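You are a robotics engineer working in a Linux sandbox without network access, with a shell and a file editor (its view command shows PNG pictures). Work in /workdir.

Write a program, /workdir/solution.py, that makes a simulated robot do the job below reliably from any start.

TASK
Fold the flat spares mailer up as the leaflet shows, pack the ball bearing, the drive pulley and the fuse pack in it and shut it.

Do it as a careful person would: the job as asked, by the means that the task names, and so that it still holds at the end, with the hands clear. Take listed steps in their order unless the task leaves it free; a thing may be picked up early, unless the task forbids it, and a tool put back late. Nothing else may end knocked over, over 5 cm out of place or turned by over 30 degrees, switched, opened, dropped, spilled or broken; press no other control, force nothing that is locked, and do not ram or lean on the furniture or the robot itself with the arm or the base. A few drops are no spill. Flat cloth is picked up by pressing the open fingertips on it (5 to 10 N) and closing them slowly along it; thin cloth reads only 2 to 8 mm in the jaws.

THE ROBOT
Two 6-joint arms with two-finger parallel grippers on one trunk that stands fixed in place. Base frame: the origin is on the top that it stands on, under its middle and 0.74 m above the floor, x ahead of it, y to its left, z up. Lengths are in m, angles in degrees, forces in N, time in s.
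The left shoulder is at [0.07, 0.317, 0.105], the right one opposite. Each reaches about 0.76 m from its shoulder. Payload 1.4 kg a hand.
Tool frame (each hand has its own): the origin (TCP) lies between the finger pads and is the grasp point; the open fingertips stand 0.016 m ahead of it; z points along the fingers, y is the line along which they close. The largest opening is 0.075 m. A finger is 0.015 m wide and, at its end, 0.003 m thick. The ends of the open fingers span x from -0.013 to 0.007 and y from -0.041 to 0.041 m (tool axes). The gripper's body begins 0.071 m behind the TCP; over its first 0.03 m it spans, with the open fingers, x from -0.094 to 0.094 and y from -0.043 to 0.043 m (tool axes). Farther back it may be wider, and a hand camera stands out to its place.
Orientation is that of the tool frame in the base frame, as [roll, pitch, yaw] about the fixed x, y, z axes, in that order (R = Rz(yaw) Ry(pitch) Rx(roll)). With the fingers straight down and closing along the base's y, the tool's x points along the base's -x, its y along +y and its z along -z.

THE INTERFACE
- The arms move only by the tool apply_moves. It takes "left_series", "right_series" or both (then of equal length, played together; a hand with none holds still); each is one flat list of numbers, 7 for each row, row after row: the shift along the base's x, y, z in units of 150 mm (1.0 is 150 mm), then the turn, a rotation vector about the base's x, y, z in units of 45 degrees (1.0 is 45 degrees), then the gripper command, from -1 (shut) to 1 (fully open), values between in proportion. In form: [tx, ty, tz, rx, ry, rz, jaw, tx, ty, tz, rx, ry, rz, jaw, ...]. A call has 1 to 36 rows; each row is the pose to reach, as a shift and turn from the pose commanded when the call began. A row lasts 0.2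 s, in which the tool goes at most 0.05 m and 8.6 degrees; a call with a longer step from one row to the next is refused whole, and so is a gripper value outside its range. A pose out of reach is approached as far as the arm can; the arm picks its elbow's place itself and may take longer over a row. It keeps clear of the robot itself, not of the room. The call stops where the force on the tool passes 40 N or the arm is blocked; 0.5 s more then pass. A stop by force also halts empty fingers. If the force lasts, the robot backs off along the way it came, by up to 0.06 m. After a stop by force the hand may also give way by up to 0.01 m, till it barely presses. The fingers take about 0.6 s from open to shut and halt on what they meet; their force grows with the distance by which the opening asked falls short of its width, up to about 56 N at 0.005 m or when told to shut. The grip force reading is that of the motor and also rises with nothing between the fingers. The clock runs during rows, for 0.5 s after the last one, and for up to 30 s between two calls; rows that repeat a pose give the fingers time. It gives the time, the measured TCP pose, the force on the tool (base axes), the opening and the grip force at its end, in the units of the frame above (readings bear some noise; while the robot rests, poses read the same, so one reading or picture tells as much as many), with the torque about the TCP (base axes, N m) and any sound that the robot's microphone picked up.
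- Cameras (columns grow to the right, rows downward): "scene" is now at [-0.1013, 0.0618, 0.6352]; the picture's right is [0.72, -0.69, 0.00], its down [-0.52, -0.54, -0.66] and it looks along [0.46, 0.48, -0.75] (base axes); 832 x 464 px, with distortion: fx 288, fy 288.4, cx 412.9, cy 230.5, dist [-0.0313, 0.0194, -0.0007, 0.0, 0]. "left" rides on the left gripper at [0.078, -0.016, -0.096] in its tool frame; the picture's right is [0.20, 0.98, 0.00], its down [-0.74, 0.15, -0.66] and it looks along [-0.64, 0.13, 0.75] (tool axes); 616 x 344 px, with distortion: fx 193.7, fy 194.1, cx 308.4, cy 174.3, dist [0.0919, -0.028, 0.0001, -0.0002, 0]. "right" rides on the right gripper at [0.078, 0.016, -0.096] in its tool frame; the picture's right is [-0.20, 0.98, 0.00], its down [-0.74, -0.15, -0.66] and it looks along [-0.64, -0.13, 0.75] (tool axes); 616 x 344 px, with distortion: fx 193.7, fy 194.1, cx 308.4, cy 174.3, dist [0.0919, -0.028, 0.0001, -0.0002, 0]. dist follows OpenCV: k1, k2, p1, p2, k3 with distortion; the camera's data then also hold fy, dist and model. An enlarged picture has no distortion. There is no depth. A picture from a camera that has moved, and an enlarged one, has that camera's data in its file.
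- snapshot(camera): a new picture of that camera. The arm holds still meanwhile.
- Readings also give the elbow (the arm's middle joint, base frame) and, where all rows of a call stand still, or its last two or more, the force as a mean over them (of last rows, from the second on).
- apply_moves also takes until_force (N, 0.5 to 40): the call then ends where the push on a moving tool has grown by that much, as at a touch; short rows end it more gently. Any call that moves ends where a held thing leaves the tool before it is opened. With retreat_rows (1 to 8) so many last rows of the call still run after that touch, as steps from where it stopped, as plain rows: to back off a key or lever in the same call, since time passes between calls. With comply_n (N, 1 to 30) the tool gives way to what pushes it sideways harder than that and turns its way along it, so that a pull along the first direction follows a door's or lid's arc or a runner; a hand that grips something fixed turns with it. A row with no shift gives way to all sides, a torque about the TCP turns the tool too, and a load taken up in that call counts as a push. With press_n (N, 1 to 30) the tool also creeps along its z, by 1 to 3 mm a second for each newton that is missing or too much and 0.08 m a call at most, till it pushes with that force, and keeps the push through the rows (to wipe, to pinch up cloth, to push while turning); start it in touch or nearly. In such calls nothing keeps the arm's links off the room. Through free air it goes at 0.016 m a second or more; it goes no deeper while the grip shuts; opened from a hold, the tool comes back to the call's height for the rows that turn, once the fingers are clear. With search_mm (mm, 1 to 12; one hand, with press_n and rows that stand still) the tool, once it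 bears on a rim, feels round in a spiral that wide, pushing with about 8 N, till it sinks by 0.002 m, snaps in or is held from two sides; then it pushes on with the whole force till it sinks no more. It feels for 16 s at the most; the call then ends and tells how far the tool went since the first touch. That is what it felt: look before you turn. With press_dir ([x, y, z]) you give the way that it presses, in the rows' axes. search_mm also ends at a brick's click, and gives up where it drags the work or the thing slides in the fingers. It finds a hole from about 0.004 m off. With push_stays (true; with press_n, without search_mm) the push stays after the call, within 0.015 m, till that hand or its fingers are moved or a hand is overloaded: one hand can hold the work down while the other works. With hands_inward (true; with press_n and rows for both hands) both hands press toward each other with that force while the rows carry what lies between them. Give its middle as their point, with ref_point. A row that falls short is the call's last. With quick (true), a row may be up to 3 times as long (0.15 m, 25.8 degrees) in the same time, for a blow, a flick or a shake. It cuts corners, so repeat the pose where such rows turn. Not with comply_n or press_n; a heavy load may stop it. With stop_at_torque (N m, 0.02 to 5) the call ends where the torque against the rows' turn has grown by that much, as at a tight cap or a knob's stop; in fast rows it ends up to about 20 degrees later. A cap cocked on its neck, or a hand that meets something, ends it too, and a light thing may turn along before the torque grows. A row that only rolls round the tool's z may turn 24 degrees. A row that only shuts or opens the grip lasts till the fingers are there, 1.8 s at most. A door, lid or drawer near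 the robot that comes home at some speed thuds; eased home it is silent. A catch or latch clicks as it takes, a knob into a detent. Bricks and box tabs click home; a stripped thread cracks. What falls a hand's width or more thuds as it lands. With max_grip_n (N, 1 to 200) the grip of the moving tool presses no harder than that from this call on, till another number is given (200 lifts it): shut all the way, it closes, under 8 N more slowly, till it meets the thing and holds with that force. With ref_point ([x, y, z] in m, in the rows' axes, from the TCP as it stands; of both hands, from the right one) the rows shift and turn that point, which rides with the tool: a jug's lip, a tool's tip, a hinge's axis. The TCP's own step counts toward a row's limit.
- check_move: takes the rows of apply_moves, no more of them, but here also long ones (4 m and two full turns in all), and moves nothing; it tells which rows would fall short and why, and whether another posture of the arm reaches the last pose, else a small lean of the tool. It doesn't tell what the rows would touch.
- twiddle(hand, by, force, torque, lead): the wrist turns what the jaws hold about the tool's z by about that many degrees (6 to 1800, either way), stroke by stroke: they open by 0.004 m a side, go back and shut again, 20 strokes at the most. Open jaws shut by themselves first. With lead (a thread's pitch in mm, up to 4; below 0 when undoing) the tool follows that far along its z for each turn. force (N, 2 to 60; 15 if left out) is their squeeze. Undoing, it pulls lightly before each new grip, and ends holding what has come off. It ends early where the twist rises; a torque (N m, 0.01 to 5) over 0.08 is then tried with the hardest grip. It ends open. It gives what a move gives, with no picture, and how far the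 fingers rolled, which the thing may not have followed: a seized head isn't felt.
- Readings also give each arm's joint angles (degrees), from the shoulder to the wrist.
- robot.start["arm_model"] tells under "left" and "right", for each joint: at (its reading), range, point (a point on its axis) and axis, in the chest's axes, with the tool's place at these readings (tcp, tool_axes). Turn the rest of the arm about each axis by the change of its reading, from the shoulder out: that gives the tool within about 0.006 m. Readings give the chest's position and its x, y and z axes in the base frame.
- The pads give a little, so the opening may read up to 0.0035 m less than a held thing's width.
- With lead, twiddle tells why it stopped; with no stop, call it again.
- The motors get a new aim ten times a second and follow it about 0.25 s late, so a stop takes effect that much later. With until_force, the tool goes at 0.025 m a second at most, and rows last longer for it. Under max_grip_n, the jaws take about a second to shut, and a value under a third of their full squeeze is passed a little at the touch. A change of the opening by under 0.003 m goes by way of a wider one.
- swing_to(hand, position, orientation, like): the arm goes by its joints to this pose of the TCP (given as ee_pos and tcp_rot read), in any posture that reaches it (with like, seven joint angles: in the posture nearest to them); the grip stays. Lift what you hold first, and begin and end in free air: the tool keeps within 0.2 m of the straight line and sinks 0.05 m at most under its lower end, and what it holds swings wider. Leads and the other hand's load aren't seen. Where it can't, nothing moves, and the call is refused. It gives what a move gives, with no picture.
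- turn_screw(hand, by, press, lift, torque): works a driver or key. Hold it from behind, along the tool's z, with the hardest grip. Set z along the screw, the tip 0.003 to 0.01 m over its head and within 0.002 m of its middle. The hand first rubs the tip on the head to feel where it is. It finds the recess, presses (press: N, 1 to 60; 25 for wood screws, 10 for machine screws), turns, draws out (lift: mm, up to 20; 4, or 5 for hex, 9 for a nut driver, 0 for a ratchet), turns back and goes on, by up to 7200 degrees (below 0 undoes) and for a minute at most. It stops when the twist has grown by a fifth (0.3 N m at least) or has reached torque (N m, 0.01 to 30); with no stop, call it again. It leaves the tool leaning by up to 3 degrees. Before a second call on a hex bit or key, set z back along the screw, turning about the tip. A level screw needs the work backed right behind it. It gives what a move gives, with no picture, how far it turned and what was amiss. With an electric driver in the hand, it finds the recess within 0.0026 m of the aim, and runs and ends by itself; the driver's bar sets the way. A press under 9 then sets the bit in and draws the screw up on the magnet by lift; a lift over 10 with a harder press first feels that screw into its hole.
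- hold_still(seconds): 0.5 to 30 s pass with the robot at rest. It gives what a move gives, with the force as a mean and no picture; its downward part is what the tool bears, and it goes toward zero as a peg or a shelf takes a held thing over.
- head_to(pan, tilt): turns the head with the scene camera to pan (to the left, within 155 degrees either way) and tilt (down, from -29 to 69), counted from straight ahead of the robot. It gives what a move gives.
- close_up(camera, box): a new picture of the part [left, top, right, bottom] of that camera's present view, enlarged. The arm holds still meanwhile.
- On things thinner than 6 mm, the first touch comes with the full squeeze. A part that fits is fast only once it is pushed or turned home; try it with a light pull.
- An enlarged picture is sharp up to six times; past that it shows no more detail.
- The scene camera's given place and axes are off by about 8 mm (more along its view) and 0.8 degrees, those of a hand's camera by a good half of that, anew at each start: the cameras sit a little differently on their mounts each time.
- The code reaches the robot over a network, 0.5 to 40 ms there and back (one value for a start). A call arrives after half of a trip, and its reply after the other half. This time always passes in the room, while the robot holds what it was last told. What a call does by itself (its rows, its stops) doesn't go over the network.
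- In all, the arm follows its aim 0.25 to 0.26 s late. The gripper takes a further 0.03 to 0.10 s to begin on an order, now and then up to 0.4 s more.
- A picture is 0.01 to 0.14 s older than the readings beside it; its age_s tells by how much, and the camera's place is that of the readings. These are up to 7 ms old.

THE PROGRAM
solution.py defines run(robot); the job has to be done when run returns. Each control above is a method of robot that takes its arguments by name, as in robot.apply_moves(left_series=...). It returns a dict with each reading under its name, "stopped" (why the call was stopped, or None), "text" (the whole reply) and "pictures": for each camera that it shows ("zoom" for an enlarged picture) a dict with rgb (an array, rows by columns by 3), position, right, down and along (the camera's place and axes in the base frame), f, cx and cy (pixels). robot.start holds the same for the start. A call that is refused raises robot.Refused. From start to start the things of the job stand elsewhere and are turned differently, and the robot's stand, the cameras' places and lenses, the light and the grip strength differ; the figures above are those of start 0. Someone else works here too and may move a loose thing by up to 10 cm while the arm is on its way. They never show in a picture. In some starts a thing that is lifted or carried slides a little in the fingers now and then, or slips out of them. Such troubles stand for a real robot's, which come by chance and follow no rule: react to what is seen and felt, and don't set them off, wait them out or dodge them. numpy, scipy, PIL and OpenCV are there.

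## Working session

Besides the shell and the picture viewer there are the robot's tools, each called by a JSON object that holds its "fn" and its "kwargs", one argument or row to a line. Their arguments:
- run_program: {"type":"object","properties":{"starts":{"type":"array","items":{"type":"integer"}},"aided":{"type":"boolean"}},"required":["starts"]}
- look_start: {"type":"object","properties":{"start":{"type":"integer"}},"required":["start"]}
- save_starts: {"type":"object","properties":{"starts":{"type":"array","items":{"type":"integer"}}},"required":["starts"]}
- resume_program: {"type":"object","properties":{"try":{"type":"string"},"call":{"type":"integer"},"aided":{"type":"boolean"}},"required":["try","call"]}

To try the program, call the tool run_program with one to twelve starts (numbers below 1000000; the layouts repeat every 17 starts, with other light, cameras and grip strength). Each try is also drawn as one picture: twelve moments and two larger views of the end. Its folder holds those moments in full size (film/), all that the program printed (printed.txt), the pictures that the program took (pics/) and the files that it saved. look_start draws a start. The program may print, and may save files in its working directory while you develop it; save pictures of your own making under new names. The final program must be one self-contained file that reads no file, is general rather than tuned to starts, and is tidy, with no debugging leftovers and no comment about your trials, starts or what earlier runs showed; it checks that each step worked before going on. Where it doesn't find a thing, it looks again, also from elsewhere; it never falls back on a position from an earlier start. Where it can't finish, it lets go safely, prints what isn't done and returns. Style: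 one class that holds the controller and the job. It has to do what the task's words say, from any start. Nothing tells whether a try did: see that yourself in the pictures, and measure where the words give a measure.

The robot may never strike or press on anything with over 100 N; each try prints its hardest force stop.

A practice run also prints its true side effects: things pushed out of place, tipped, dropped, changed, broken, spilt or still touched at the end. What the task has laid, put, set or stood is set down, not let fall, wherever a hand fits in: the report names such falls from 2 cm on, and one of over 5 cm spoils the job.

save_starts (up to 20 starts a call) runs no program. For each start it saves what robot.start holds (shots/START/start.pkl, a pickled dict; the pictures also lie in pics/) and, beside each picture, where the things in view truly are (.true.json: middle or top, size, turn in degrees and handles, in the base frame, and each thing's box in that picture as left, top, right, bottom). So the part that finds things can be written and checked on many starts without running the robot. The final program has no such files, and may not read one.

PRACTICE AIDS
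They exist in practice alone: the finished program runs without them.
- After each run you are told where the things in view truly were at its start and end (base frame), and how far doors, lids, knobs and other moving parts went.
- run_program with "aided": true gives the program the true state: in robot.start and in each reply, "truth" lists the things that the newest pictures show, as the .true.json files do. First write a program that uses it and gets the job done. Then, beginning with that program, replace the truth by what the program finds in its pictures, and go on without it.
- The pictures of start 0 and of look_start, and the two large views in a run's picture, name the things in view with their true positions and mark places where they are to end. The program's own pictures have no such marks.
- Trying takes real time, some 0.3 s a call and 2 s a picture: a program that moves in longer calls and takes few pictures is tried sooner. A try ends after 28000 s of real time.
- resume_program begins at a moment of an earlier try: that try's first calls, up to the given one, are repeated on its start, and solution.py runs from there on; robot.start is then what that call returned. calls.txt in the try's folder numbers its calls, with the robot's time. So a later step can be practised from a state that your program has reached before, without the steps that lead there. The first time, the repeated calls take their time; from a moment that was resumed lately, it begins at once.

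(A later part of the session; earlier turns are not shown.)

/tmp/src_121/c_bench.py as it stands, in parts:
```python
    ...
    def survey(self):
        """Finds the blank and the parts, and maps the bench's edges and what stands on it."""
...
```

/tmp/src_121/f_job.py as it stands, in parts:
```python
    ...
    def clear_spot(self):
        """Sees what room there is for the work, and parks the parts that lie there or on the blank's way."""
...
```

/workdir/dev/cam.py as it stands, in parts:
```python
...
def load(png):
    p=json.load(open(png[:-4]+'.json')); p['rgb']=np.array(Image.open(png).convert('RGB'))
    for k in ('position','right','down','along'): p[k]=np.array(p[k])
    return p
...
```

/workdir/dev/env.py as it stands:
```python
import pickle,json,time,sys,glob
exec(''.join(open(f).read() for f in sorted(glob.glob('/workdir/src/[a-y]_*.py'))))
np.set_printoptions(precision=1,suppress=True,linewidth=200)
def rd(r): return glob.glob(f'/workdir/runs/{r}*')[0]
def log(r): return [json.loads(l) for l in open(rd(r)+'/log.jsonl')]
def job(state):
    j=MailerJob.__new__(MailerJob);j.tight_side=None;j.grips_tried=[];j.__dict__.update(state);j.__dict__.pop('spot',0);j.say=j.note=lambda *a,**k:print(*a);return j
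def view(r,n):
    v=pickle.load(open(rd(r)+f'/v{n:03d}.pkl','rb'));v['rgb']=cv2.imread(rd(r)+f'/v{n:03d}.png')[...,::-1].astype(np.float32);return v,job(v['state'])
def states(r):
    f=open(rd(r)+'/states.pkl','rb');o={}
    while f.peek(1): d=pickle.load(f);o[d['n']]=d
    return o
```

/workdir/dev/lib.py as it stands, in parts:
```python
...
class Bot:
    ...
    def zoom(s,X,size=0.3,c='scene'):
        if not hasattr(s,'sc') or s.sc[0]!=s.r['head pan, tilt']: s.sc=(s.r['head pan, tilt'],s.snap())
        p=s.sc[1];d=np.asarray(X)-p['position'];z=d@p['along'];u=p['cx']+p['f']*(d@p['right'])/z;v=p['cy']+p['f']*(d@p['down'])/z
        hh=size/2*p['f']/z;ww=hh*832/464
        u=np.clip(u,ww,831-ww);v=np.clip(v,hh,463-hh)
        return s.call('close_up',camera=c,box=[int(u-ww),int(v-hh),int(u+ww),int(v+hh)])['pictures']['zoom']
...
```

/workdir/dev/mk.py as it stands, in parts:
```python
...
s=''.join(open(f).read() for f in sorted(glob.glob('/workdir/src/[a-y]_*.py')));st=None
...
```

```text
truly, at the start (base frame, m): flat spares mailer middle [0.251, -0.016, 0.002], turned 106.0 degrees; ball bearing middle [0.285, 0.24, 0.009], turned 78.0 degrees; flat spares mailer inside top [0.25, -0.017, 0.003], turned 106.0 degrees; drive pulley middle [0.282, -0.204, 0.009], turned -61.0 degrees; fuse pack middle [0.197, 0.356, 0.009], turned -122.0 degrees; flat spares mailer right front ear middle [0.31, 0.121, 0.002], turned to -0.0 degrees (shut 90.0, open 0.0); flat spares mailer left front ear middle [0.375, -0.101, 0.002], turned to -0.0 degrees (shut 90.0, open 0.0); flat spares mailer left side middle [0.283, -0.127, 0.002], turned to 0.0 degrees (shut 90.0, open 0.0); flat spares mailer left back ear middle [0.194, -0.153, 0.002], turned to 0.0 degrees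 (shut 90.0, open 0.0); flat spares mailer right side middle [0.219, 0.095, 0.002], turned to 0.0 degrees (shut 90.0, open 0.0); flat spares mailer inner wall middle [0.393, 0.025, 0.002], turned to -0.0 degrees (shut 90.0, open 0.0); flat spares mailer wall top middle [0.367, 0.017, 0.002], turned to -0.0 degrees (shut 90.0, open 0.0); flat spares mailer front wall middle [0.341, 0.01, 0.002], turned to -0.0 degrees (shut 90.0, open 0.0); flat spares mailer left lid wing middle [0.104, -0.168, 0.002], turned to 0.0 degrees (shut 90.0, open 0.0); flat spares mailer back wall middle [0.162, -0.042, 0.002], turned to -0.0 degrees (shut 90.0, open 0.0); flat spares mailer right back ear middle [0.13, 0.069, 0.002], turned to 0.0 degrees (shut 90.0, open 0.0)
truly, at the end (base frame, m): flat spares mailer middle [0.276, 0.028, 0.002], turned -95.0 degrees; ball bearing middle [0.268, 0.068, 0.012], turned 93.0 degrees; flat spares mailer inside top [0.278, 0.028, 0.003], turned -95.0 degrees; drive pulley middle [0.26, -0.01, 0.012], turned -102.0 degrees; fuse pack middle [0.312, 0.023, 0.012], turned 84.0 degrees; flat spares mailer left side middle [0.284, 0.119, 0.026], turned to 89.8 degrees (shut 90.0, open 0.0); flat spares mailer left lid wing middle [0.289, 0.114, 0.028], turned to 89.9 degrees (shut 90.0, open 0.0); flat spares mailer left front ear middle [0.216, 0.096, 0.026], turned to 89.6 degrees (shut 90.0, open 0.0); flat spares mailer left back ear middle [0.347, 0.086, 0.026], turned to 89.4 degrees (shut 90.0, open 0.0); flat spares mailer right side middle [0.268, -0.063, 0.026], turned to 89.8 degrees (shut 90.0, open 0.0); flat spares mailer right lid wing middle [0.273, -0.059, 0.028], turned to 90.2 degrees (shut 90.0, open 0.0); flat spares mailer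 wall top middle [0.21, 0.034, 0.049], turned to 92.9 degrees (shut 90.0, open 0.0); flat spares mailer lid middle [0.283, 0.027, 0.046], turned to 95.3 degrees (shut 90.0, open 0.0); flat spares mailer inner wall middle [0.214, 0.033, 0.026], turned to 86.3 degrees (shut 90.0, open 0.0); flat spares mailer lid flap middle [0.219, 0.033, 0.024], turned to 84.4 degrees (shut 90.0, open 0.0); flat spares mailer front wall middle [0.207, 0.034, 0.026], turned to 89.4 degrees (shut 90.0, open 0.0)
truly, parts that move: flat spares mailer right front ear turns from 90 (shut) to 0 (open) degrees: -0 at the start, -41.3 to 159.2 on the way, 89.6 at the end; flat spares mailer left front ear turns from 90 (shut) to 0 (open) degrees: -0 at the start, -28.2 to 159.4 on the way, 89.6 at the end; flat spares mailer left side turns from 90 (shut) to 0 (open) degrees: 0 at the start, 0 to 146.8 on the way, 89.8 at the end; flat spares mailer left back ear turns from 90 (shut) to 0 (open) degrees: 0 at the start, -28.2 to 155.4 on the way, 89.4 at the end; flat spares mailer right side turns from 90 (shut) to 0 (open) degrees: 0 at the start, 0 to 149.9 on the way, 89.8 at the end; flat spares mailer inner wall turns from 90 (shut) to 0 (open) degrees: -0 at the start, -0.5 to 137.8 on the way, 86.3 at the end; flat spares mailer wall top turns from 90 (shut) to 0 (open) degrees: -0 at the start, -0.1 to 95 on the way, 92.9 at the end; flat spares mailer front wall turns from 90 (shut) to 0 (open) degrees: -0 at the start, -0.3 to 90.7 on the way, 89.4 at the end
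A step was cut short: the drive pulley has moved
The mailer is folded, packed and shut.

start 340006: the program ran to its end; ended at 1213 s after 600 calls; force stops 1, the hardest at 40 N; side effects: none; picture: runs/122_start340006/film.png
truly, at the start (base frame, m): flat spares mailer middle [0.229, -0.296, 0.002], turned 169.0 degrees; ball bearing middle [0.02, -0.149, 0.009], turned 140.0 degrees; flat spares mailer inside top [0.228, -0.298, 0.003], turned 169.0 degrees; drive pulley middle [0.343, -0.527, 0.009], turned 26.0 degrees; fuse pack middle [0.253, -0.021, 0.009], turned -166.0 degrees; flat spares mailer left side middle [0.342, -0.318, 0.002], turned to 0.0 degrees (shut 90.0, open 0.0); flat spares mailer left front ear middle [0.36, -0.225, 0.002], turned to -0.0 degrees (shut 90.0, open 0.0); flat spares mailer left back ear middle [0.324, -0.409, 0.002], turned to 0.0 degrees (shut 90.0, open 0.0); flat spares mailer front wall middle [0.247, -0.204, 0.002], turned to -0.0 degrees (shut 90.0, open 0.0); flat spares mailer wall top middle [0.252, -0.178, 0.002], turned to -0.0 degrees (shut 90.0, open 0.0); flat spares mailer inner wall middle [0.257, -0.151, 0.002], turned to 0.0 degrees (shut 90.0, open 0.0); flat spares mailer back wall middle [0.211, -0.388, 0.002], turned to -0.0 degrees (shut 90.0, open 0.0); flat spares mailer left lid wing middle [0.297, -0.497, 0.002], turned to 0.0 degrees (shut 90.0, open 0.0); flat spares mailer lid middle [0.194, -0.474, 0.002], turned to -0.0 degrees (shut 90.0, open 0.0); flat spares mailer right side middle [0.115, -0.274, 0.002], turned to 0.0 degrees (shut 90.0, open 0.0); flat spares mailer right front ear middle [0.134, -0.181, 0.002], turned to -0.0 degrees (shut 90.0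, open 0.0)
truly, at the end (base frame, m): flat spares mailer middle [0.279, 0.017, 0.002], turned -95.0 degrees; flat spares mailer inside top [0.281, 0.017, 0.003], turned -95.0 degrees; flat spares mailer left side middle [0.287, 0.108, 0.026], turned to 89.7 degrees (shut 90.0, open 0.0); flat spares mailer left lid wing middle [0.291, 0.103, 0.029], turned to 89.8 degrees (shut 90.0, open 0.0); flat spares mailer left front ear middle [0.219, 0.084, 0.026], turned to 89.6 degrees (shut 90.0, open 0.0); flat spares mailer right side middle [0.272, -0.074, 0.026], turned to 89.8 degrees (shut 90.0, open 0.0); flat spares mailer right lid wing middle [0.277, -0.07, 0.029], turned to 90.1 degrees (shut 90.0, open 0.0); flat spares mailer left back ear middle [0.35, 0.076, 0.026], turned to 89.4 degrees (shut 90.0, open 0.0); flat spares mailer right back ear middle [0.34, -0.053, 0.026], turned to 89.4 degrees (shut 90.0, open 0.0); flat spares mailer right front ear middle [0.209, -0.04, 0.026], turned to 89.6 degrees (shut 90.0, open 0.0); flat spares mailer wall top middle [0.214, 0.022, 0.05], turned to 91.1 degrees (shut 90.0, open 0.0); flat spares mailer lid middle [0.287, 0.016, 0.047], turned to 94.8 degrees (shut 90.0, open 0.0); flat spares mailer inner wall middle [0.217, 0.022, 0.026], turned to 88.1 degrees (shut 90.0, open 0.0); flat spares mailer lid flap middle [0.222, 0.022, 0.025], turned to 84.8 degrees (shut 90.0, open 0.0); flat spares mailer front wall middle [0.21, 0.023, 0.026], turned to 89.4 degrees (shut 90.0, open 0.0); flat spares mailer back wall middle [0.349, 0.011, 0.026], turned to 87.5 degrees (shut 90.0, open 0.0)
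truly, parts that move: flat spares mailer left side turns from 90 (shut) to 0 (open) degrees: 0 at the start, 0 to 149.8 on the way, 89.7 at the end; flat spares mailer left front ear turns from 90 (shut) to 0 (open) degrees: -0 at the start, -41 to 158.8 on the way, 89.6 at the end; flat spares mailer left back ear turns from 90 (shut) to 0 (open) degrees: 0 at the start, -40.9 to 156 on the way, 89.4 at the end; flat spares mailer front wall turns from 90 (shut) to 0 (open) degrees: -0 at the start, -0.5 to 90.7 on the way, 89.4 at the end; flat spares mailer wall top turns from 90 (shut) to 0 (open) degrees: -0 at the start, -0.1 to 93.1 on the way, 91.1 at the end; flat spares mailer inner wall turns from 90 (shut) to 0 (open) degrees: 0 at the start, -0.3 to 138.2 on the way, 88.1 at the end; flat spares mailer back wall turns from 90 (shut) to 0 (open) degrees: -0 at the start, -1 to 87.6 on the way, 87.5 at the end; flat spares mailer left lid wing turns from 90 (shut) to 0 (open) degrees: 0 at the start, -0.1 to 151.5 on the way, 89.8 at the end
A step was cut short: stopped in row 5 (right hand): the force on the tool passed its limit at 40 N (the readings are from after the stop); the commanded pose is now the measured one
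The mailer is folded, packed and shut.

start 340011: the program ran to its end; ended at 1153 s after 557 calls; force stops 0; side effects: none; picture: runs/122_start340011/film.png
truly, at the start (base frame, m): flat spares mailer middle [0.339, 0.046, 0.002], turned 49.0 degrees; ball bearing middle [0.626, 0.148, 0.009], turned -39.0 degrees; flat spares mailer inside top [0.337, 0.047, 0.003], turned 49.0 degrees; drive pulley middle [0.221, -0.181, 0.009], turned -166.0 degrees; fuse pack middle [0.43, 0.354, 0.009], turned -70.0 degrees; flat spares mailer right back ear middle [0.343, 0.194, 0.002], turned to 0.0 degrees (shut 90.0, open 0.0); flat spares mailer right lid wing middle [0.267, 0.246, 0.002], turned to 0.0 degrees (shut 90.0, open 0.0); flat spares mailer right side middle [0.414, 0.134, 0.002], turned to 0.0 degrees (shut 90.0, open 0.0); flat spares mailer left front ear middle [0.336, -0.103, 0.002], turned to -0.0 degrees (shut 90.0, open 0.0); flat spares mailer back wall middle [0.268, 0.107, 0.002], turned to -0.0 degrees (shut 90.0, open 0.0); flat spares mailer lid middle [0.201, 0.164, 0.002], turned to -0.0 degrees (shut 90.0, open 0.0); flat spares mailer right front ear middle [0.486, 0.072, 0.002], turned to -0.0 degrees (shut 90.0, open 0.0); flat spares mailer inner wall middle [0.451, -0.05, 0.002], turned to -0.0 degrees (shut 90.0, open 0.0); flat spares mailer wall top middle [0.43, -0.032, 0.002], turned to -0.0 degrees (shut 90.0, open 0.0); flat spares mailer lid flap middle [0.137, 0.218, 0.002], turned to 0.0 degrees (shut 90.0, open 0.0); flat spares mailer front wall middle [0.409, -0.015, 0.002], turned to -0.0 degrees (shut 90.0, open 0.0)
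truly, at the end (base frame, m): flat spares mailer middle [0.286, 0.027, 0.002], turned -94.0 degrees; ball bearing middle [0.269, 0.069, 0.012], turned 38.0 degrees; flat spares mailer inside top [0.288, 0.027, 0.003], turned -94.0 degrees; drive pulley middle [0.271, -0.012, 0.012], turned -150.0 degrees; fuse pack middle [0.316, 0.029, 0.012], turned 86.0 degrees; flat spares mailer left side middle [0.292, 0.119, 0.026], turned to 89.8 degrees (shut 90.0, open 0.0); flat spares mailer left lid wing middle [0.297, 0.114, 0.028], turned to 88.3 degrees (shut 90.0, open 0.0); flat spares mailer left front ear middle [0.224, 0.094, 0.026], turned to 89.6 degrees (shut 90.0, open 0.0); flat spares mailer right side middle [0.28, -0.064, 0.026], turned to 90.0 degrees (shut 90.0, open 0.0); flat spares mailer right lid wing middle [0.285, -0.06, 0.028], turned to 89.2 degrees (shut 90.0, open 0.0); flat spares mailer left back ear middle [0.356, 0.087, 0.026], turned to 89.5 degrees (shut 90.0, open 0.0); flat spares mailer right front ear middle [0.216, -0.031, 0.026], turned to 89.6 degrees (shut 90.0, open 0.0); flat spares mailer right back ear middle [0.347, -0.041, 0.026], turned to 89.4 degrees (shut 90.0, open 0.0); flat spares mailer wall top middle [0.22, 0.032, 0.05], turned to 90.7 degrees (shut 90.0, open 0.0); flat spares mailer lid middle [0.293, 0.027, 0.046], turned to 95.3 degrees (shut 90.0, open 0.0); flat spares mailer inner wall middle [0.224, 0.031, 0.026], turned to 88.4 degrees (shut 90.0, open 0.0)
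truly, parts that move: flat spares mailer right back ear turns from 90 (shut) to 0 (open) degrees: 0 at the start, -69 to 156.8 on the way, 89.4 at the end; flat spares mailer right lid wing turns from 90 (shut) to 0 (open) degrees: 0 at the start, 0 to 151 on the way, 89.2 at the end; flat spares mailer right side turns from 90 (shut) to 0 (open) degrees: 0 at the start, 0 to 157.9 on the way, 90 at the end; flat spares mailer left front ear turns from 90 (shut) to 0 (open) degrees: -0 at the start, -32.1 to 158.2 on the way, 89.6 at the end; flat spares mailer back wall turns from 90 (shut) to 0 (open) degrees: -0 at the start, -0.9 to 87.5 on the way, 87.5 at the end; flat spares mailer lid turns from 90 (shut) to 0 (open) degrees: -0 at the start, -1.2 to 95.4 on the way, 95.3 at the end; flat spares mailer right front ear turns from 90 (shut) to 0 (open) degrees: -0 at the start, -69 to 156.6 on the way, 89.6 at the end; flat spares mailer inner wall turns from 90 (shut) to 0 (open) degrees: -0 at the start, -0 to 139.3 on the way, 88.4 at the end
The mailer is folded, packed and shut.

start 340010: the program ran to its end; ended at 1176 s after 587 calls; force stops 0; side effects: none; picture: runs/122_start340010/film.png
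truly, at the start (base frame, m): flat spares mailer middle [0.318, 0.157, 0.002], turned 172.0 degrees; ball bearing middle [0.511, 0.312, 0.009], turned -86.0 degrees; flat spares mailer inside top [0.317, 0.155, 0.003], turned 172.0 degrees; drive pulley middle [0.076, -0.081, 0.009], turned -47.0 degrees; fuse pack middle [0.422, 0.434, 0.009], turned -170.0 degrees; flat spares mailer inner wall middle [0.339, 0.303, 0.002], turned to 0.0 degrees (shut 90.0, open 0.0); flat spares mailer wall top middle [0.335, 0.277, 0.002], turned to -0.0 degrees (shut 90.0, open 0.0); flat spares mailer left front ear middle [0.446, 0.234, 0.002], turned to -0.0 degrees (shut 90.0, open 0.0); flat spares mailer front wall middle [0.331, 0.249, 0.002], turned to -0.0 degrees (shut 90.0, open 0.0); flat spares mailer left side middle [0.432, 0.14, 0.002], turned to 0.0 degrees (shut 90.0, open 0.0); flat spares mailer right front ear middle [0.217, 0.268, 0.002], turned to -0.0 degrees (shut 90.0, open 0.0); flat spares mailer lid flap middle [0.279, -0.105, 0.002], turned to 0.0 degrees (shut 90.0, open 0.0); flat spares mailer right side middle [0.203, 0.174, 0.002], turned to 0.0 degrees (shut 90.0, open 0.0); flat spares mailer left back ear middle [0.418, 0.049, 0.002], turned to 0.0 degrees (shut 90.0, open 0.0); flat spares mailer back wall middle [0.304, 0.065, 0.002], turned to -0.0 degrees (shut 90.0, open 0.0); flat spares mailer left lid wing middle [0.395, -0.04, 0.002], turned to 0.0 degrees (shut 90.0, open 0.0)
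truly, at the end (base frame, m): flat spares mailer middle [0.281, 0.009, 0.002], turned -93.0 degrees; ball bearing middle [0.263, 0.05, 0.012], turned -88.0 degrees; flat spares mailer inside top [0.283, 0.008, 0.003], turned -93.0 degrees; drive pulley middle [0.266, -0.029, 0.012], turned -148.0 degrees; fuse pack middle [0.313, 0.008, 0.012], turned 87.0 degrees; flat spares mailer left side middle [0.285, 0.1, 0.026], turned to 89.7 degrees (shut 90.0, open 0.0); flat spares mailer left lid wing middle [0.29, 0.095, 0.029], turned to 90.2 degrees (shut 90.0, open 0.0); flat spares mailer right side middle [0.277, -0.083, 0.026], turned to 89.7 degrees (shut 90.0, open 0.0); flat spares mailer right lid wing middle [0.282, -0.079, 0.029], turned to 89.4 degrees (shut 90.0, open 0.0); flat spares mailer left back ear middle [0.35, 0.07, 0.026], turned to 89.4 degrees (shut 90.0, open 0.0); flat spares mailer right front ear middle [0.212, -0.051, 0.026], turned to 89.6 degrees (shut 90.0, open 0.0); flat spares mailer right back ear middle [0.344, -0.059, 0.026], turned to 89.4 degrees (shut 90.0, open 0.0); flat spares mailer wall top middle [0.215, 0.012, 0.05], turned to 90.9 degrees (shut 90.0, open 0.0); flat spares mailer lid middle [0.288, 0.008, 0.047], turned to 94.8 degrees (shut 90.0, open 0.0); flat spares mailer inner wall middle [0.219, 0.011, 0.026], turned to 88.2 degrees (shut 90.0, open 0.0); flat spares mailer lid flap middle [0.223, 0.011, 0.025], turned to 84.8 degrees (shut 90.0, open 0.0)
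truly, parts that move: flat spares mailer inner wall turns from 90 (shut) to 0 (open) degrees: 0 at the start, 0 to 138.2 on the way, 88.2 at the end; flat spares mailer wall top turns from 90 (shut) to 0 (open) degrees: -0 at the start, -0.1 to 93 on the way, 90.9 at the end; flat spares mailer left front ear turns from 90 (shut) to 0 (open) degrees: -0 at the start, -26.7 to 157.7 on the way, 89.6 at the end; flat spares mailer front wall turns from 90 (shut) to 0 (open) degrees: -0 at the start, -0.5 to 90.7 on the way, 89.4 at the end; flat spares mailer left side turns from 90 (shut) to 0 (open) degrees: 0 at the start, 0 to 145.7 on the way, 89.7 at the end; flat spares mailer right front ear turns from 90 (shut) to 0 (open) degrees: -0 at the start, -66.6 to 158.3 on the way, 89.6 at the end; flat spares mailer lid flap turns from 90 (shut) to 0 (open) degrees: 0 at the start, -2 to 126.7 on the way, 84.8 at the end; flat spares mailer right side turns from 90 (shut) to 0 (open) degrees: 0 at the start, 0 to 157.3 on the way, 89.7 at the end
The mailer is folded, packed and shut.
```

```bash
cd /workdir; d=runs/122_start340006; grep -n -i "stop\|force" $d/calls.txt | head; awk '{print $1,$2,$4}' $d/calls.txt | grep -n swing_to | tr '\n' ';'; ls $d/film; python3 - <<'EOF'
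import cv2,glob,numpy as np
ims=[]
for d in sorted(glob.glob('runs/122_*')):
    f=sorted(g for g in glob.glob(d+'/film/*') if 'end' not in g)[-1]
    im=cv2.resize(cv2.imread(f),(400,224));cv2.putText(im,d.split('start')[1],(5,25),0,.8,(0,255,255),2);ims.append(im)
z=sorted(glob.glob('runs/122_start340006/pics/*zoom.png'),key=lambda f:int(f.split('/')[-1].split('_')[0]))[-3:]
ims+=[cv2.resize(cv2.imread(f),(400,224)) for f in z]
cv2.imwrite('/tmp/ends.png',np.vstack([np.hstack(ims[i:i+3]) for i in range(0,15,3)]))
EOF
```

```text
2:2 3.3 swing_to;4:4 6.6 swing_to;74:74 77.7 swing_to;76:76 83.1 swing_to;00_0s.png
01_27s.png
02_70s.png
03_119s.png
04_184s.png
05_262s.png
06_418s.png
07_531s.png
08_657s.png
09_811s.png
10_1004s.png
11_1213s.png
```

View /tmp/ends.png

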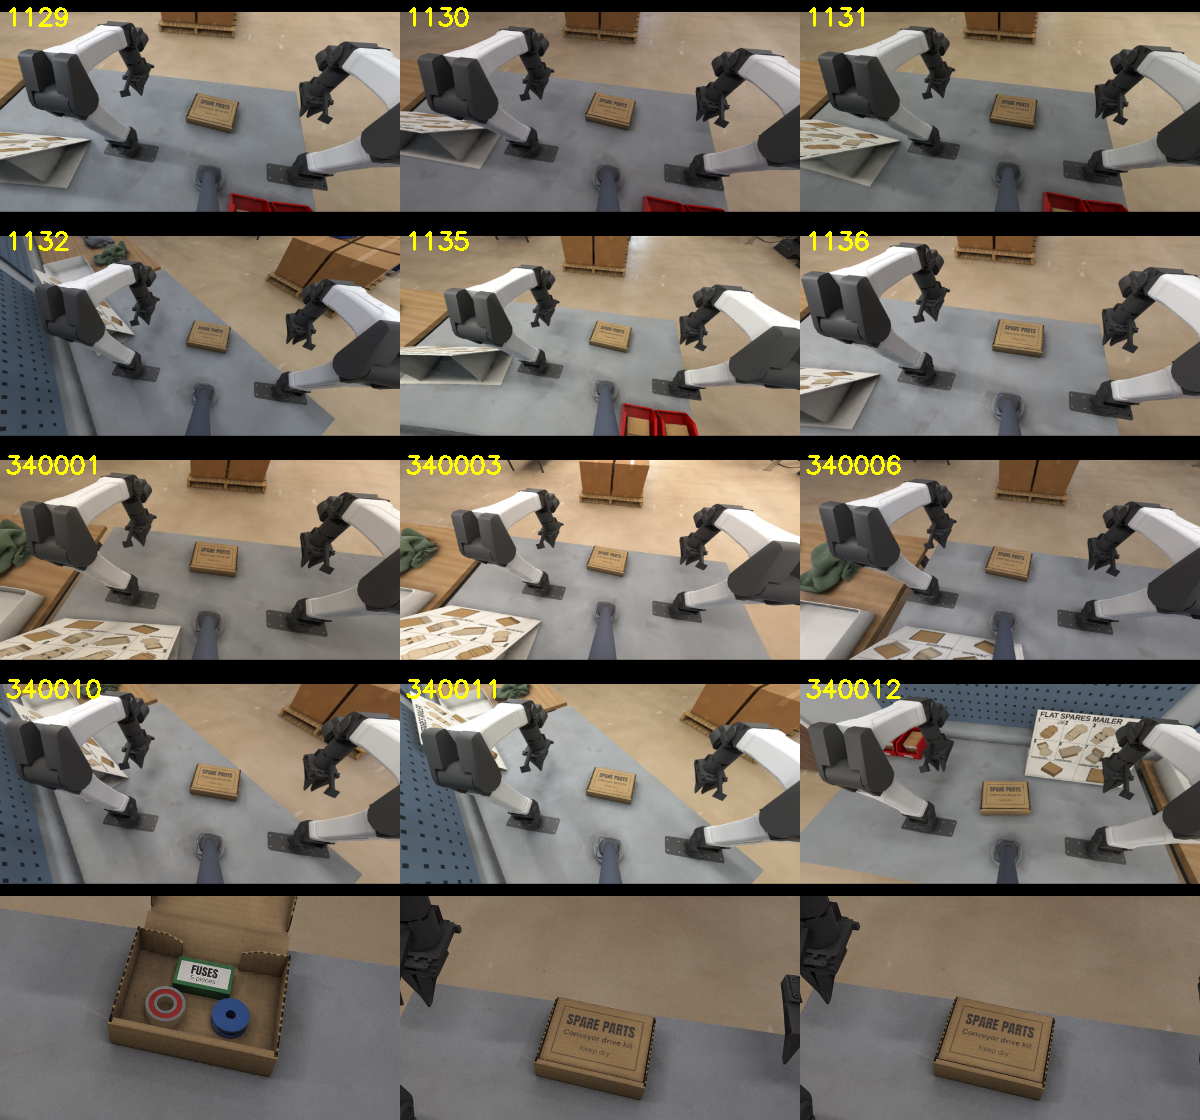

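View /workdir/runs/122_start340006/film.png

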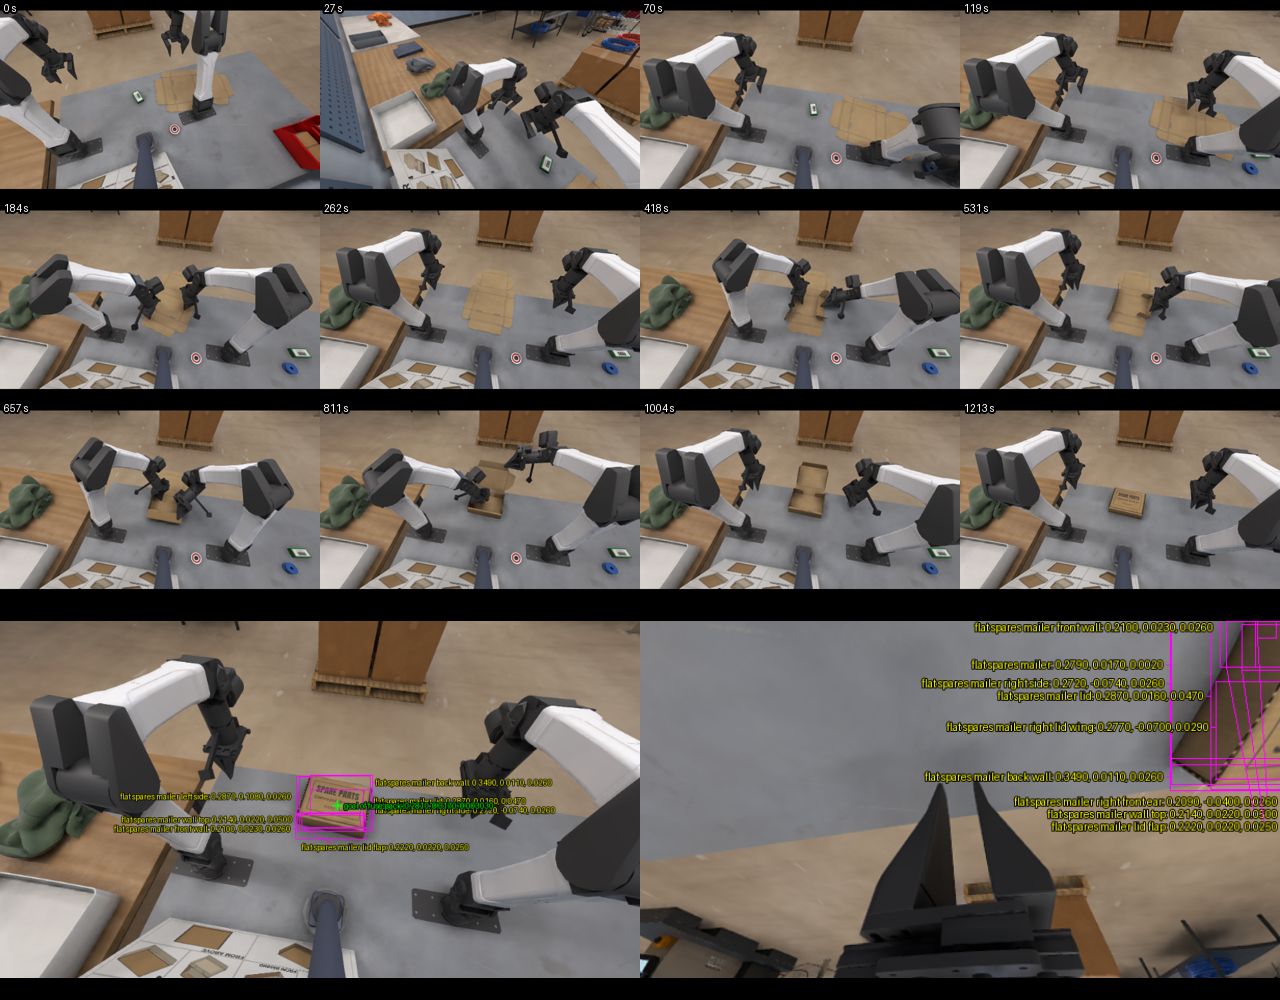

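```bash
cd /workdir; d=runs/122_start340006; sed -n 28,95p $d/calls.txt | awk '{printf "%s %s %s; ",$1,$2,$4}'; echo; ls $d/pics | grep png | sed -n 14,36p | tr '\n' ' '; python3 - <<'EOF'
import cv2,glob,numpy as np,json
d='runs/122_start340006'
z=[f for f in sorted(glob.glob(d+'/pics/*.png')) if 36<int(f.split('/')[-1][:3])<100][:11]
ims=[]
for f in z:
    im=cv2.resize(cv2.imread(f),(440,246));cv2.putText(im,f.split('/')[-1],(5,25),0,.7,(0,255,255),2);ims.append(im)
    j=json.load(open(f[:-3]+'json'));print(f[-14:],j['position'],j['along'])
ims.append(cv2.resize(cv2.imread(d+'/film/02_70s.png'),(440,246)))
while len(ims)%3: ims.append(ims[0]*0)
cv2.imwrite('/tmp/a.png',np.vstack([np.hstack(ims[i:i+3]) for i in range(0,len(ims),3)]))
EOF
```

```text
28 37.1 check_move; 29 39.3 apply_moves; 30 39.4 check_move; 31 39.4 check_move; 32 43.8 apply_moves; 33 45.1 apply_moves; 34 45.2 snapshot; 35 46.5 apply_moves; 36 46.6 snapshot; 37 47.9 apply_moves; 38 48.0 snapshot; 39 48.0 snapshot; 40 48.3 snapshot; 41 50.1 apply_moves; 42 51.0 apply_moves; 43 51.1 snapshot; 44 52.7 apply_moves; 45 55.8 apply_moves; 46 57.2 apply_moves; 47 57.3 check_move; 48 57.3 check_move; 49 57.4 check_move; 50 57.5 check_move; 51 57.6 check_move; 52 57.6 check_move; 53 57.7 check_move; 54 57.7 check_move; 55 57.8 check_move; 56 57.9 check_move; 57 58.0 check_move; 58 58.0 check_move; 59 58.1 check_move; 60 58.1 check_move; 61 58.2 check_move; 62 58.3 check_move; 63 58.3 check_move; 64 58.4 check_move; 65 63.7 apply_moves; 66 63.8 snapshot; 67 66.3 apply_moves; 68 68.6 apply_moves; 69 70.4 apply_moves; 70 72.1 apply_moves; 71 73.7 apply_moves; 72 75.2 apply_moves; 73 77.0 apply_moves; 74 77.7 swing_to; 75 82.3 apply_moves; 76 83.1 swing_to; 77 83.1 check_move; 78 83.2 check_move; 79 85.9 apply_moves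; 80 86.8 apply_moves; 81 87.8 apply_moves; 82 88.7 apply_moves; 83 88.8 snapshot; 84 89.1 snapshot; 85 90.9 apply_moves; 86 91.9 apply_moves; 87 92.8 apply_moves; 88 93.8 apply_moves; 89 93.8 snapshot; 90 95.2 apply_moves; 91 97.8 apply_moves; 92 99.1 apply_moves; 93 99.2 check_move; 94 99.3 check_move; 95 99.4 check_move; 
029_scene.png 039_right.png 041_right.png 043_right.png 044_right.png 045_right.png 049_right.png 074_right.png 095_right.png 096_right.png 102_right.png 127_right.png 132_scene.png 133_zoom.png 136_left.png 139_left.png 141_left.png 142_left.png 143_right.png 154_scene.png 155_zoom.png 157_left.png 158_right.png /039_right.png [0.2849, -0.6197, 0.1626] [0.5643, 0.7094, -0.4223]
/041_right.png [0.272, -0.6054, 0.1583] [0.5636, 0.7106, -0.4212]
/043_right.png [0.2688, -0.6216, 0.1519] [0.5702, 0.7054, -0.4211]
/044_right.png [0.2688, -0.6218, 0.1519] [0.5703, 0.7053, -0.4211]
/045_right.png [0.2689, -0.6219, 0.1519] [0.5701, 0.7055, -0.4211]
/049_right.png [0.2673, -0.629, 0.1042] [0.5817, 0.6861, -0.4368]
/074_right.png [-0.01, -0.4565, 0.1144] [0.3063, -0.8635, -0.4006]
/095_right.png [0.176, -0.0283, 0.1891] [0.6756, 0.0347, -0.7364]
/096_right.png [0.176, -0.0284, 0.1891] [0.6757, 0.035, -0.7363]
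```

View /tmp/a.png

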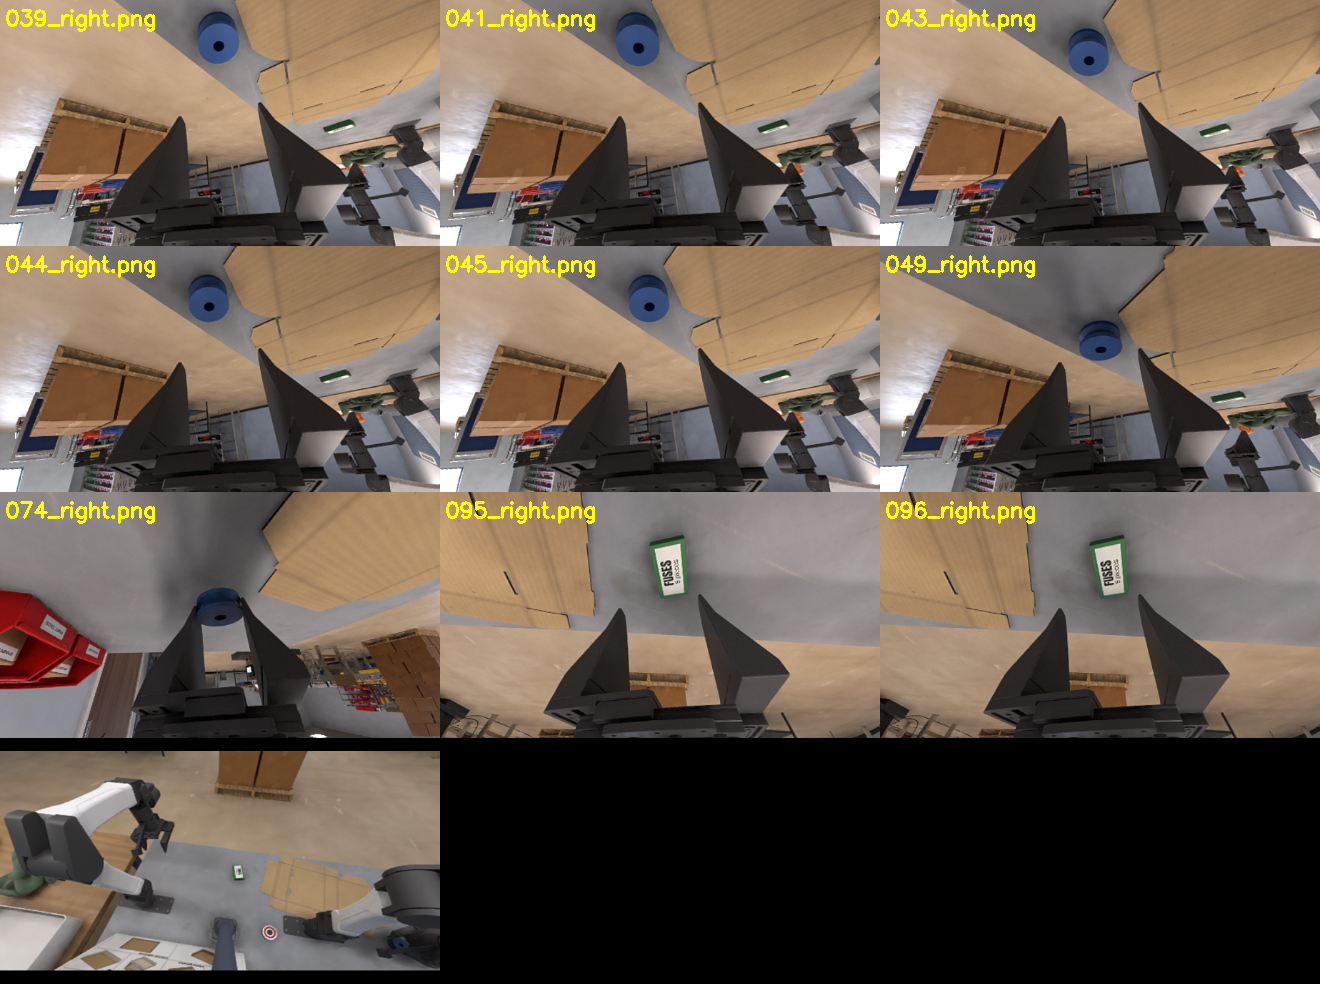

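```bash
cd /workdir; cat > dev/x.py <<'EOF'
ONCE=False
def main(s):
    s.survey();s.clear_spot()
EOF
python3 dev/mk.py dev/x.py; sed -n '/def move/,/def go/p' src/b_ctrl.py; sed -n '/def let_go/,/^    def [a-z_]*(self.*):$/p' src/b_ctrl.py; grep -n "def let_go" -A30 src/b_ctrl.py | cut -d- -f2-
```

```text
    def move(self, **paths):
        """Moves the hands along their paths (a leg, or a list of legs), leg by leg together."""
        paths = {hand: [path] if isinstance(path, dict) else path for hand, path in paths.items()}
        rows = {hand: [] for hand in paths}
        before = [dict(state) for state in (self.aim, self.jaw, self.force, self.way)]
        for legs in zip_longest(*paths.values(), fillvalue={}):
            try:
                plans = {hand: self.leg(hand, **leg) for hand, leg in zip(paths, legs)}
            except Failed:
                self.aim, self.jaw, self.force, self.way = before
                raise
            count = max(need for need, _ in plans.values())
            for hand, (_, at) in plans.items():
                for i in range(count):
                    q, self.jaw[hand], self.force[hand] = at((i + 1) / count)
                    self.way[hand] = (self.way[hand] + (q - self.aim[hand]) / 0.12).clip(-1, 1)
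                    self.trim[hand] *= np.exp(-abs(q - self.aim[hand]).max() / 12)
                    self.aim[hand] = q
                    rows[hand].append((self.lead(hand), self.jaw[hand]))
        self.send(rows)

    def go(self, hand, *path, **leg):
    def let_go(self):
        """Puts back what is carried, ends all pushes and grips, and takes the hands away as far as it can."""
        spare = suppress(Failed, self.robot.Refused)
        if self.carrying:
            hand, way_back = self.carrying
            with spare:
                if 25 < self.opening(hand) < 60:
                    self.go(hand, *self.lift(hand, 80), *way_back)
            self.carrying = None
        for hand in HANDS:
            with spare:
                self.go(hand, dict(force=(0, 0, 0)), dict(jaw=OPEN if self.opening(hand) > 1 else 0, rows=5))
        for hand in HANDS:
            pose = self.target(hand)
            back = dict(to=apply(pose, (0, 0, -55)), axes=pose[:3, :3], point=self.point[hand])
            if not self.resting(hand) and self.room(hand, [back]) > 0:
                with spare:
                    self.go(hand, back)
        for hand in 2 * sorted(HANDS, key=lambda hand: -self.target(hand)[2, 3]):
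            with spare:
                self.rest(hand)

    def anchor(self, hand):
269:    def let_go(self):
        """Puts back what is carried, ends all pushes and grips, and takes the hands away as far as it can."""
        spare = suppress(Failed, self.robot.Refused)
        if self.carrying:
            hand, way_back = self.carrying
            with spare:
                if 25 < self.opening(hand) < 60:
                    self.go(hand, *self.lift(hand, 80), *way_back)
            self.carrying = None
        for hand in HANDS:
            with spare:
                self.go(hand, dict(force=(0, 0, 0)), dict(jaw=OPEN if self.opening(hand) > 1 else 0, rows=5))
        for hand in HANDS:
            pose = self.target(hand)
            back = dict(to=apply(pose, (0, 0, -55)), axes=pose[:3, :3], point=self.point[hand])
            if not self.resting(hand) and self.room(hand, [back]) > 0:
                with spare:
                    self.go(hand, back)
        for hand in 2 * sorted(HANDS, key=lambda hand: -self.target(hand)[2, 3]):
            with spare:
                self.rest(hand)

    def anchor(self, hand):
        """Rows count from the robot's own command; an absolute move makes that known again."""
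        tcp = forward(hand, self.command[hand]) @ frame(-TCP_TO_TIP)
        self.call('swing_to', hand=hand, position=(tcp[:3, 3] / 1e3).tolist(),
                  orientation=Rotation.from_matrix(tcp[:3, :3]).as_euler('xyz', degrees=True).tolist())
        self.adrift.discard(hand)

    # ------------------------------------------------------------ cameras
```

{"fn": "run_program", "kwargs": {
  "starts": [340006],
  "aided": true
}}

```text
start 340006: the program ran to its end; ended at 109 s after 106 calls; force stops 0; side effects: none; picture: runs/123_start340006/film.png
truly, at the start (base frame, m): flat spares mailer middle [0.229, -0.296, 0.002], turned 169.0 degrees; ball bearing middle [0.02, -0.149, 0.009], turned 140.0 degrees; flat spares mailer inside top [0.228, -0.298, 0.003], turned 169.0 degrees; drive pulley middle [0.343, -0.527, 0.009], turned 26.0 degrees; fuse pack middle [0.253, -0.021, 0.009], turned -166.0 degrees; flat spares mailer left side middle [0.342, -0.318, 0.002], turned to 0.0 degrees (shut 90.0, open 0.0); flat spares mailer left front ear middle [0.36, -0.225, 0.002], turned to -0.0 degrees (shut 90.0, open 0.0); flat spares mailer left back ear middle [0.324, -0.409, 0.002], turned to 0.0 degrees (shut 90.0, open 0.0); flat spares mailer front wall middle [0.247, -0.204, 0.002], turned to -0.0 degrees (shut 90.0, open 0.0); flat spares mailer wall top middle [0.252, -0.178, 0.002], turned to -0.0 degrees (shut 90.0, open 0.0); flat spares mailer inner wall middle [0.257, -0.151, 0.002], turned to 0.0 degrees (shut 90.0, open 0.0); flat spares mailer back wall middle [0.211, -0.388, 0.002], turned to -0.0 degrees (shut 90.0, open 0.0); flat spares mailer left lid wing middle [0.297, -0.497, 0.002], turned to 0.0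 degrees (shut 90.0, open 0.0); flat spares mailer lid middle [0.194, -0.474, 0.002], turned to -0.0 degrees (shut 90.0, open 0.0); flat spares mailer right side middle [0.115, -0.274, 0.002], turned to 0.0 degrees (shut 90.0, open 0.0); flat spares mailer right front ear middle [0.134, -0.181, 0.002], turned to -0.0 degrees (shut 90.0, open 0.0)
truly, at the end (base frame, m): flat spares mailer middle [0.232, -0.298, 0.002], turned 169.0 degrees; ball bearing middle [0.02, -0.149, 0.009], turned 140.0 degrees; flat spares mailer inside top [0.231, -0.3, 0.003], turned 169.0 degrees; drive pulley middle [0.051, -0.562, 0.009], turned -93.0 degrees; fuse pack middle [0.125, -0.627, 0.009], turned 100.0 degrees; flat spares mailer front wall middle [0.249, -0.206, 0.002], turned to 0.0 degrees (shut 90.0, open 0.0); flat spares mailer back wall middle [0.214, -0.39, 0.002], turned to 0.0 degrees (shut 90.0, open 0.0); flat spares mailer left side middle [0.345, -0.32, 0.002], turned to 0.0 degrees (shut 90.0, open 0.0); flat spares mailer wall top middle [0.254, -0.18, 0.002], turned to -0.0 degrees (shut 90.0, open 0.0); flat spares mailer right side middle [0.118, -0.277, 0.002], turned to 0.0 degrees (shut 90.0, open 0.0); flat spares mailer left back ear middle [0.328, -0.411, 0.002], turned to -0.0 degrees (shut 90.0, open 0.0); flat spares mailer left front ear middle [0.363, -0.226, 0.002], turned to 0.0 degrees (shut 90.0, open 0.0); flat spares mailer inner wall middle [0.259, -0.153, 0.002], turned to -0.0 degrees (shut 90.0, open 0.0); flat spares mailer right back ear middle [0.101, -0.368, 0.002], turned to 0.0 degrees (shut 90.0, open 0.0); flat spares mailer right front ear middle [0.136, -0.183, 0.002], turned to 0.0 degrees (shut 90.0, open 0.0); flat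 spares mailer lid middle [0.198, -0.476, 0.002], turned to -0.0 degrees (shut 90.0, open 0.0)
truly, parts that move: flat spares mailer left side turns from 90 (shut) to 0 (open) degrees: 0 at the start, 0 to 0 on the way, 0 at the end; flat spares mailer left front ear turns from 90 (shut) to 0 (open) degrees: -0 at the start, -0 to -0 on the way, 0 at the end; flat spares mailer left back ear turns from 90 (shut) to 0 (open) degrees: 0 at the start, 0 to 0 on the way, -0 at the end; flat spares mailer front wall turns from 90 (shut) to 0 (open) degrees: -0 at the start, -0 to -0 on the way, 0 at the end; flat spares mailer wall top turns from 90 (shut) to 0 (open) degrees: -0 at the start, -0 to -0 on the way, -0 at the end; flat spares mailer inner wall turns from 90 (shut) to 0 (open) degrees: 0 at the start, 0 to 0 on the way, -0 at the end; flat spares mailer back wall turns from 90 (shut) to 0 (open) degrees: -0 at the start, -0 to -0 on the way, 0 at the end; flat spares mailer left lid wing turns from 90 (shut) to 0 (open) degrees: 0 at the start, -0.1 to 0 on the way, -0.1 at the end
[25] spot [278.8 14.9 -90.] 0 | 229,-296,2,169,0
[31] pick drive pulley [342.9 -524.7 142.6] 21.0 right 60 24 75.0 | 229,-296,2,169,0
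[46] gripped [343.7 -521.1 120.] [341. -517.8 8.3] 42.9 | 232,-298,2,169,0
[63] park (np.float64(58.96254466670759), np.float64(44.0), np.float64(-560.0), 300) | 232,-298,2,169,0
[67] slid 12.0 | 232,-298,2,169,0
[73] pick fuse pack [253.4 -20.2 14.1] 25.7 right 14.1 0 75.0 | 232,-298,2,169,0
[83] gripped [249.3 -19.4 13.8] [249.4 -20.5 3.3] 39.0 | 232,-298,2,169,0
[101] park (np.float64(38.04473319276003), np.float64(128.0), np.float64(-628.0), 280) | 232,-298,2,169,0
[103] slid -0.4 | 232,-298,2,169,0
[106] end t= 109.0 | 232,-298,2,169,0
```

```bash
cd /workdir; cp /tmp/solution_121.py solution.py; python3 - <<'EOF'
exec(open('/workdir/dev/env.py').read())
for l in log('123'):
    if 63<l['n']<80 and l['c']!='check_move':
        r=l['r'];print(l['n'],l['c'],r['clock'],r['right_ee_pos'],r['right_tcp_rot'],r['right_force'],r['right_opening'],r['right_joint angles'],l['T']['drive pulley']['centre'],l['T']['drive pulley'].get('tilt'),r['stopped'])
EOF
```

```text
66 apply_moves 64.4 [0.0269, -0.5617, 0.0594] [-178.0, 25.5, 119.6] [-1.2, -5.1, 0.7] 0.0429 [-100.7, -12.0, 0.0, 130.9, 39.9, 75.4, -37.2] [0.043, -0.548, 0.041] 2 NoneTraceback (most recent call last):
  File "<stdin>", line 4, in <module>
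KeyError: 'clock'
```

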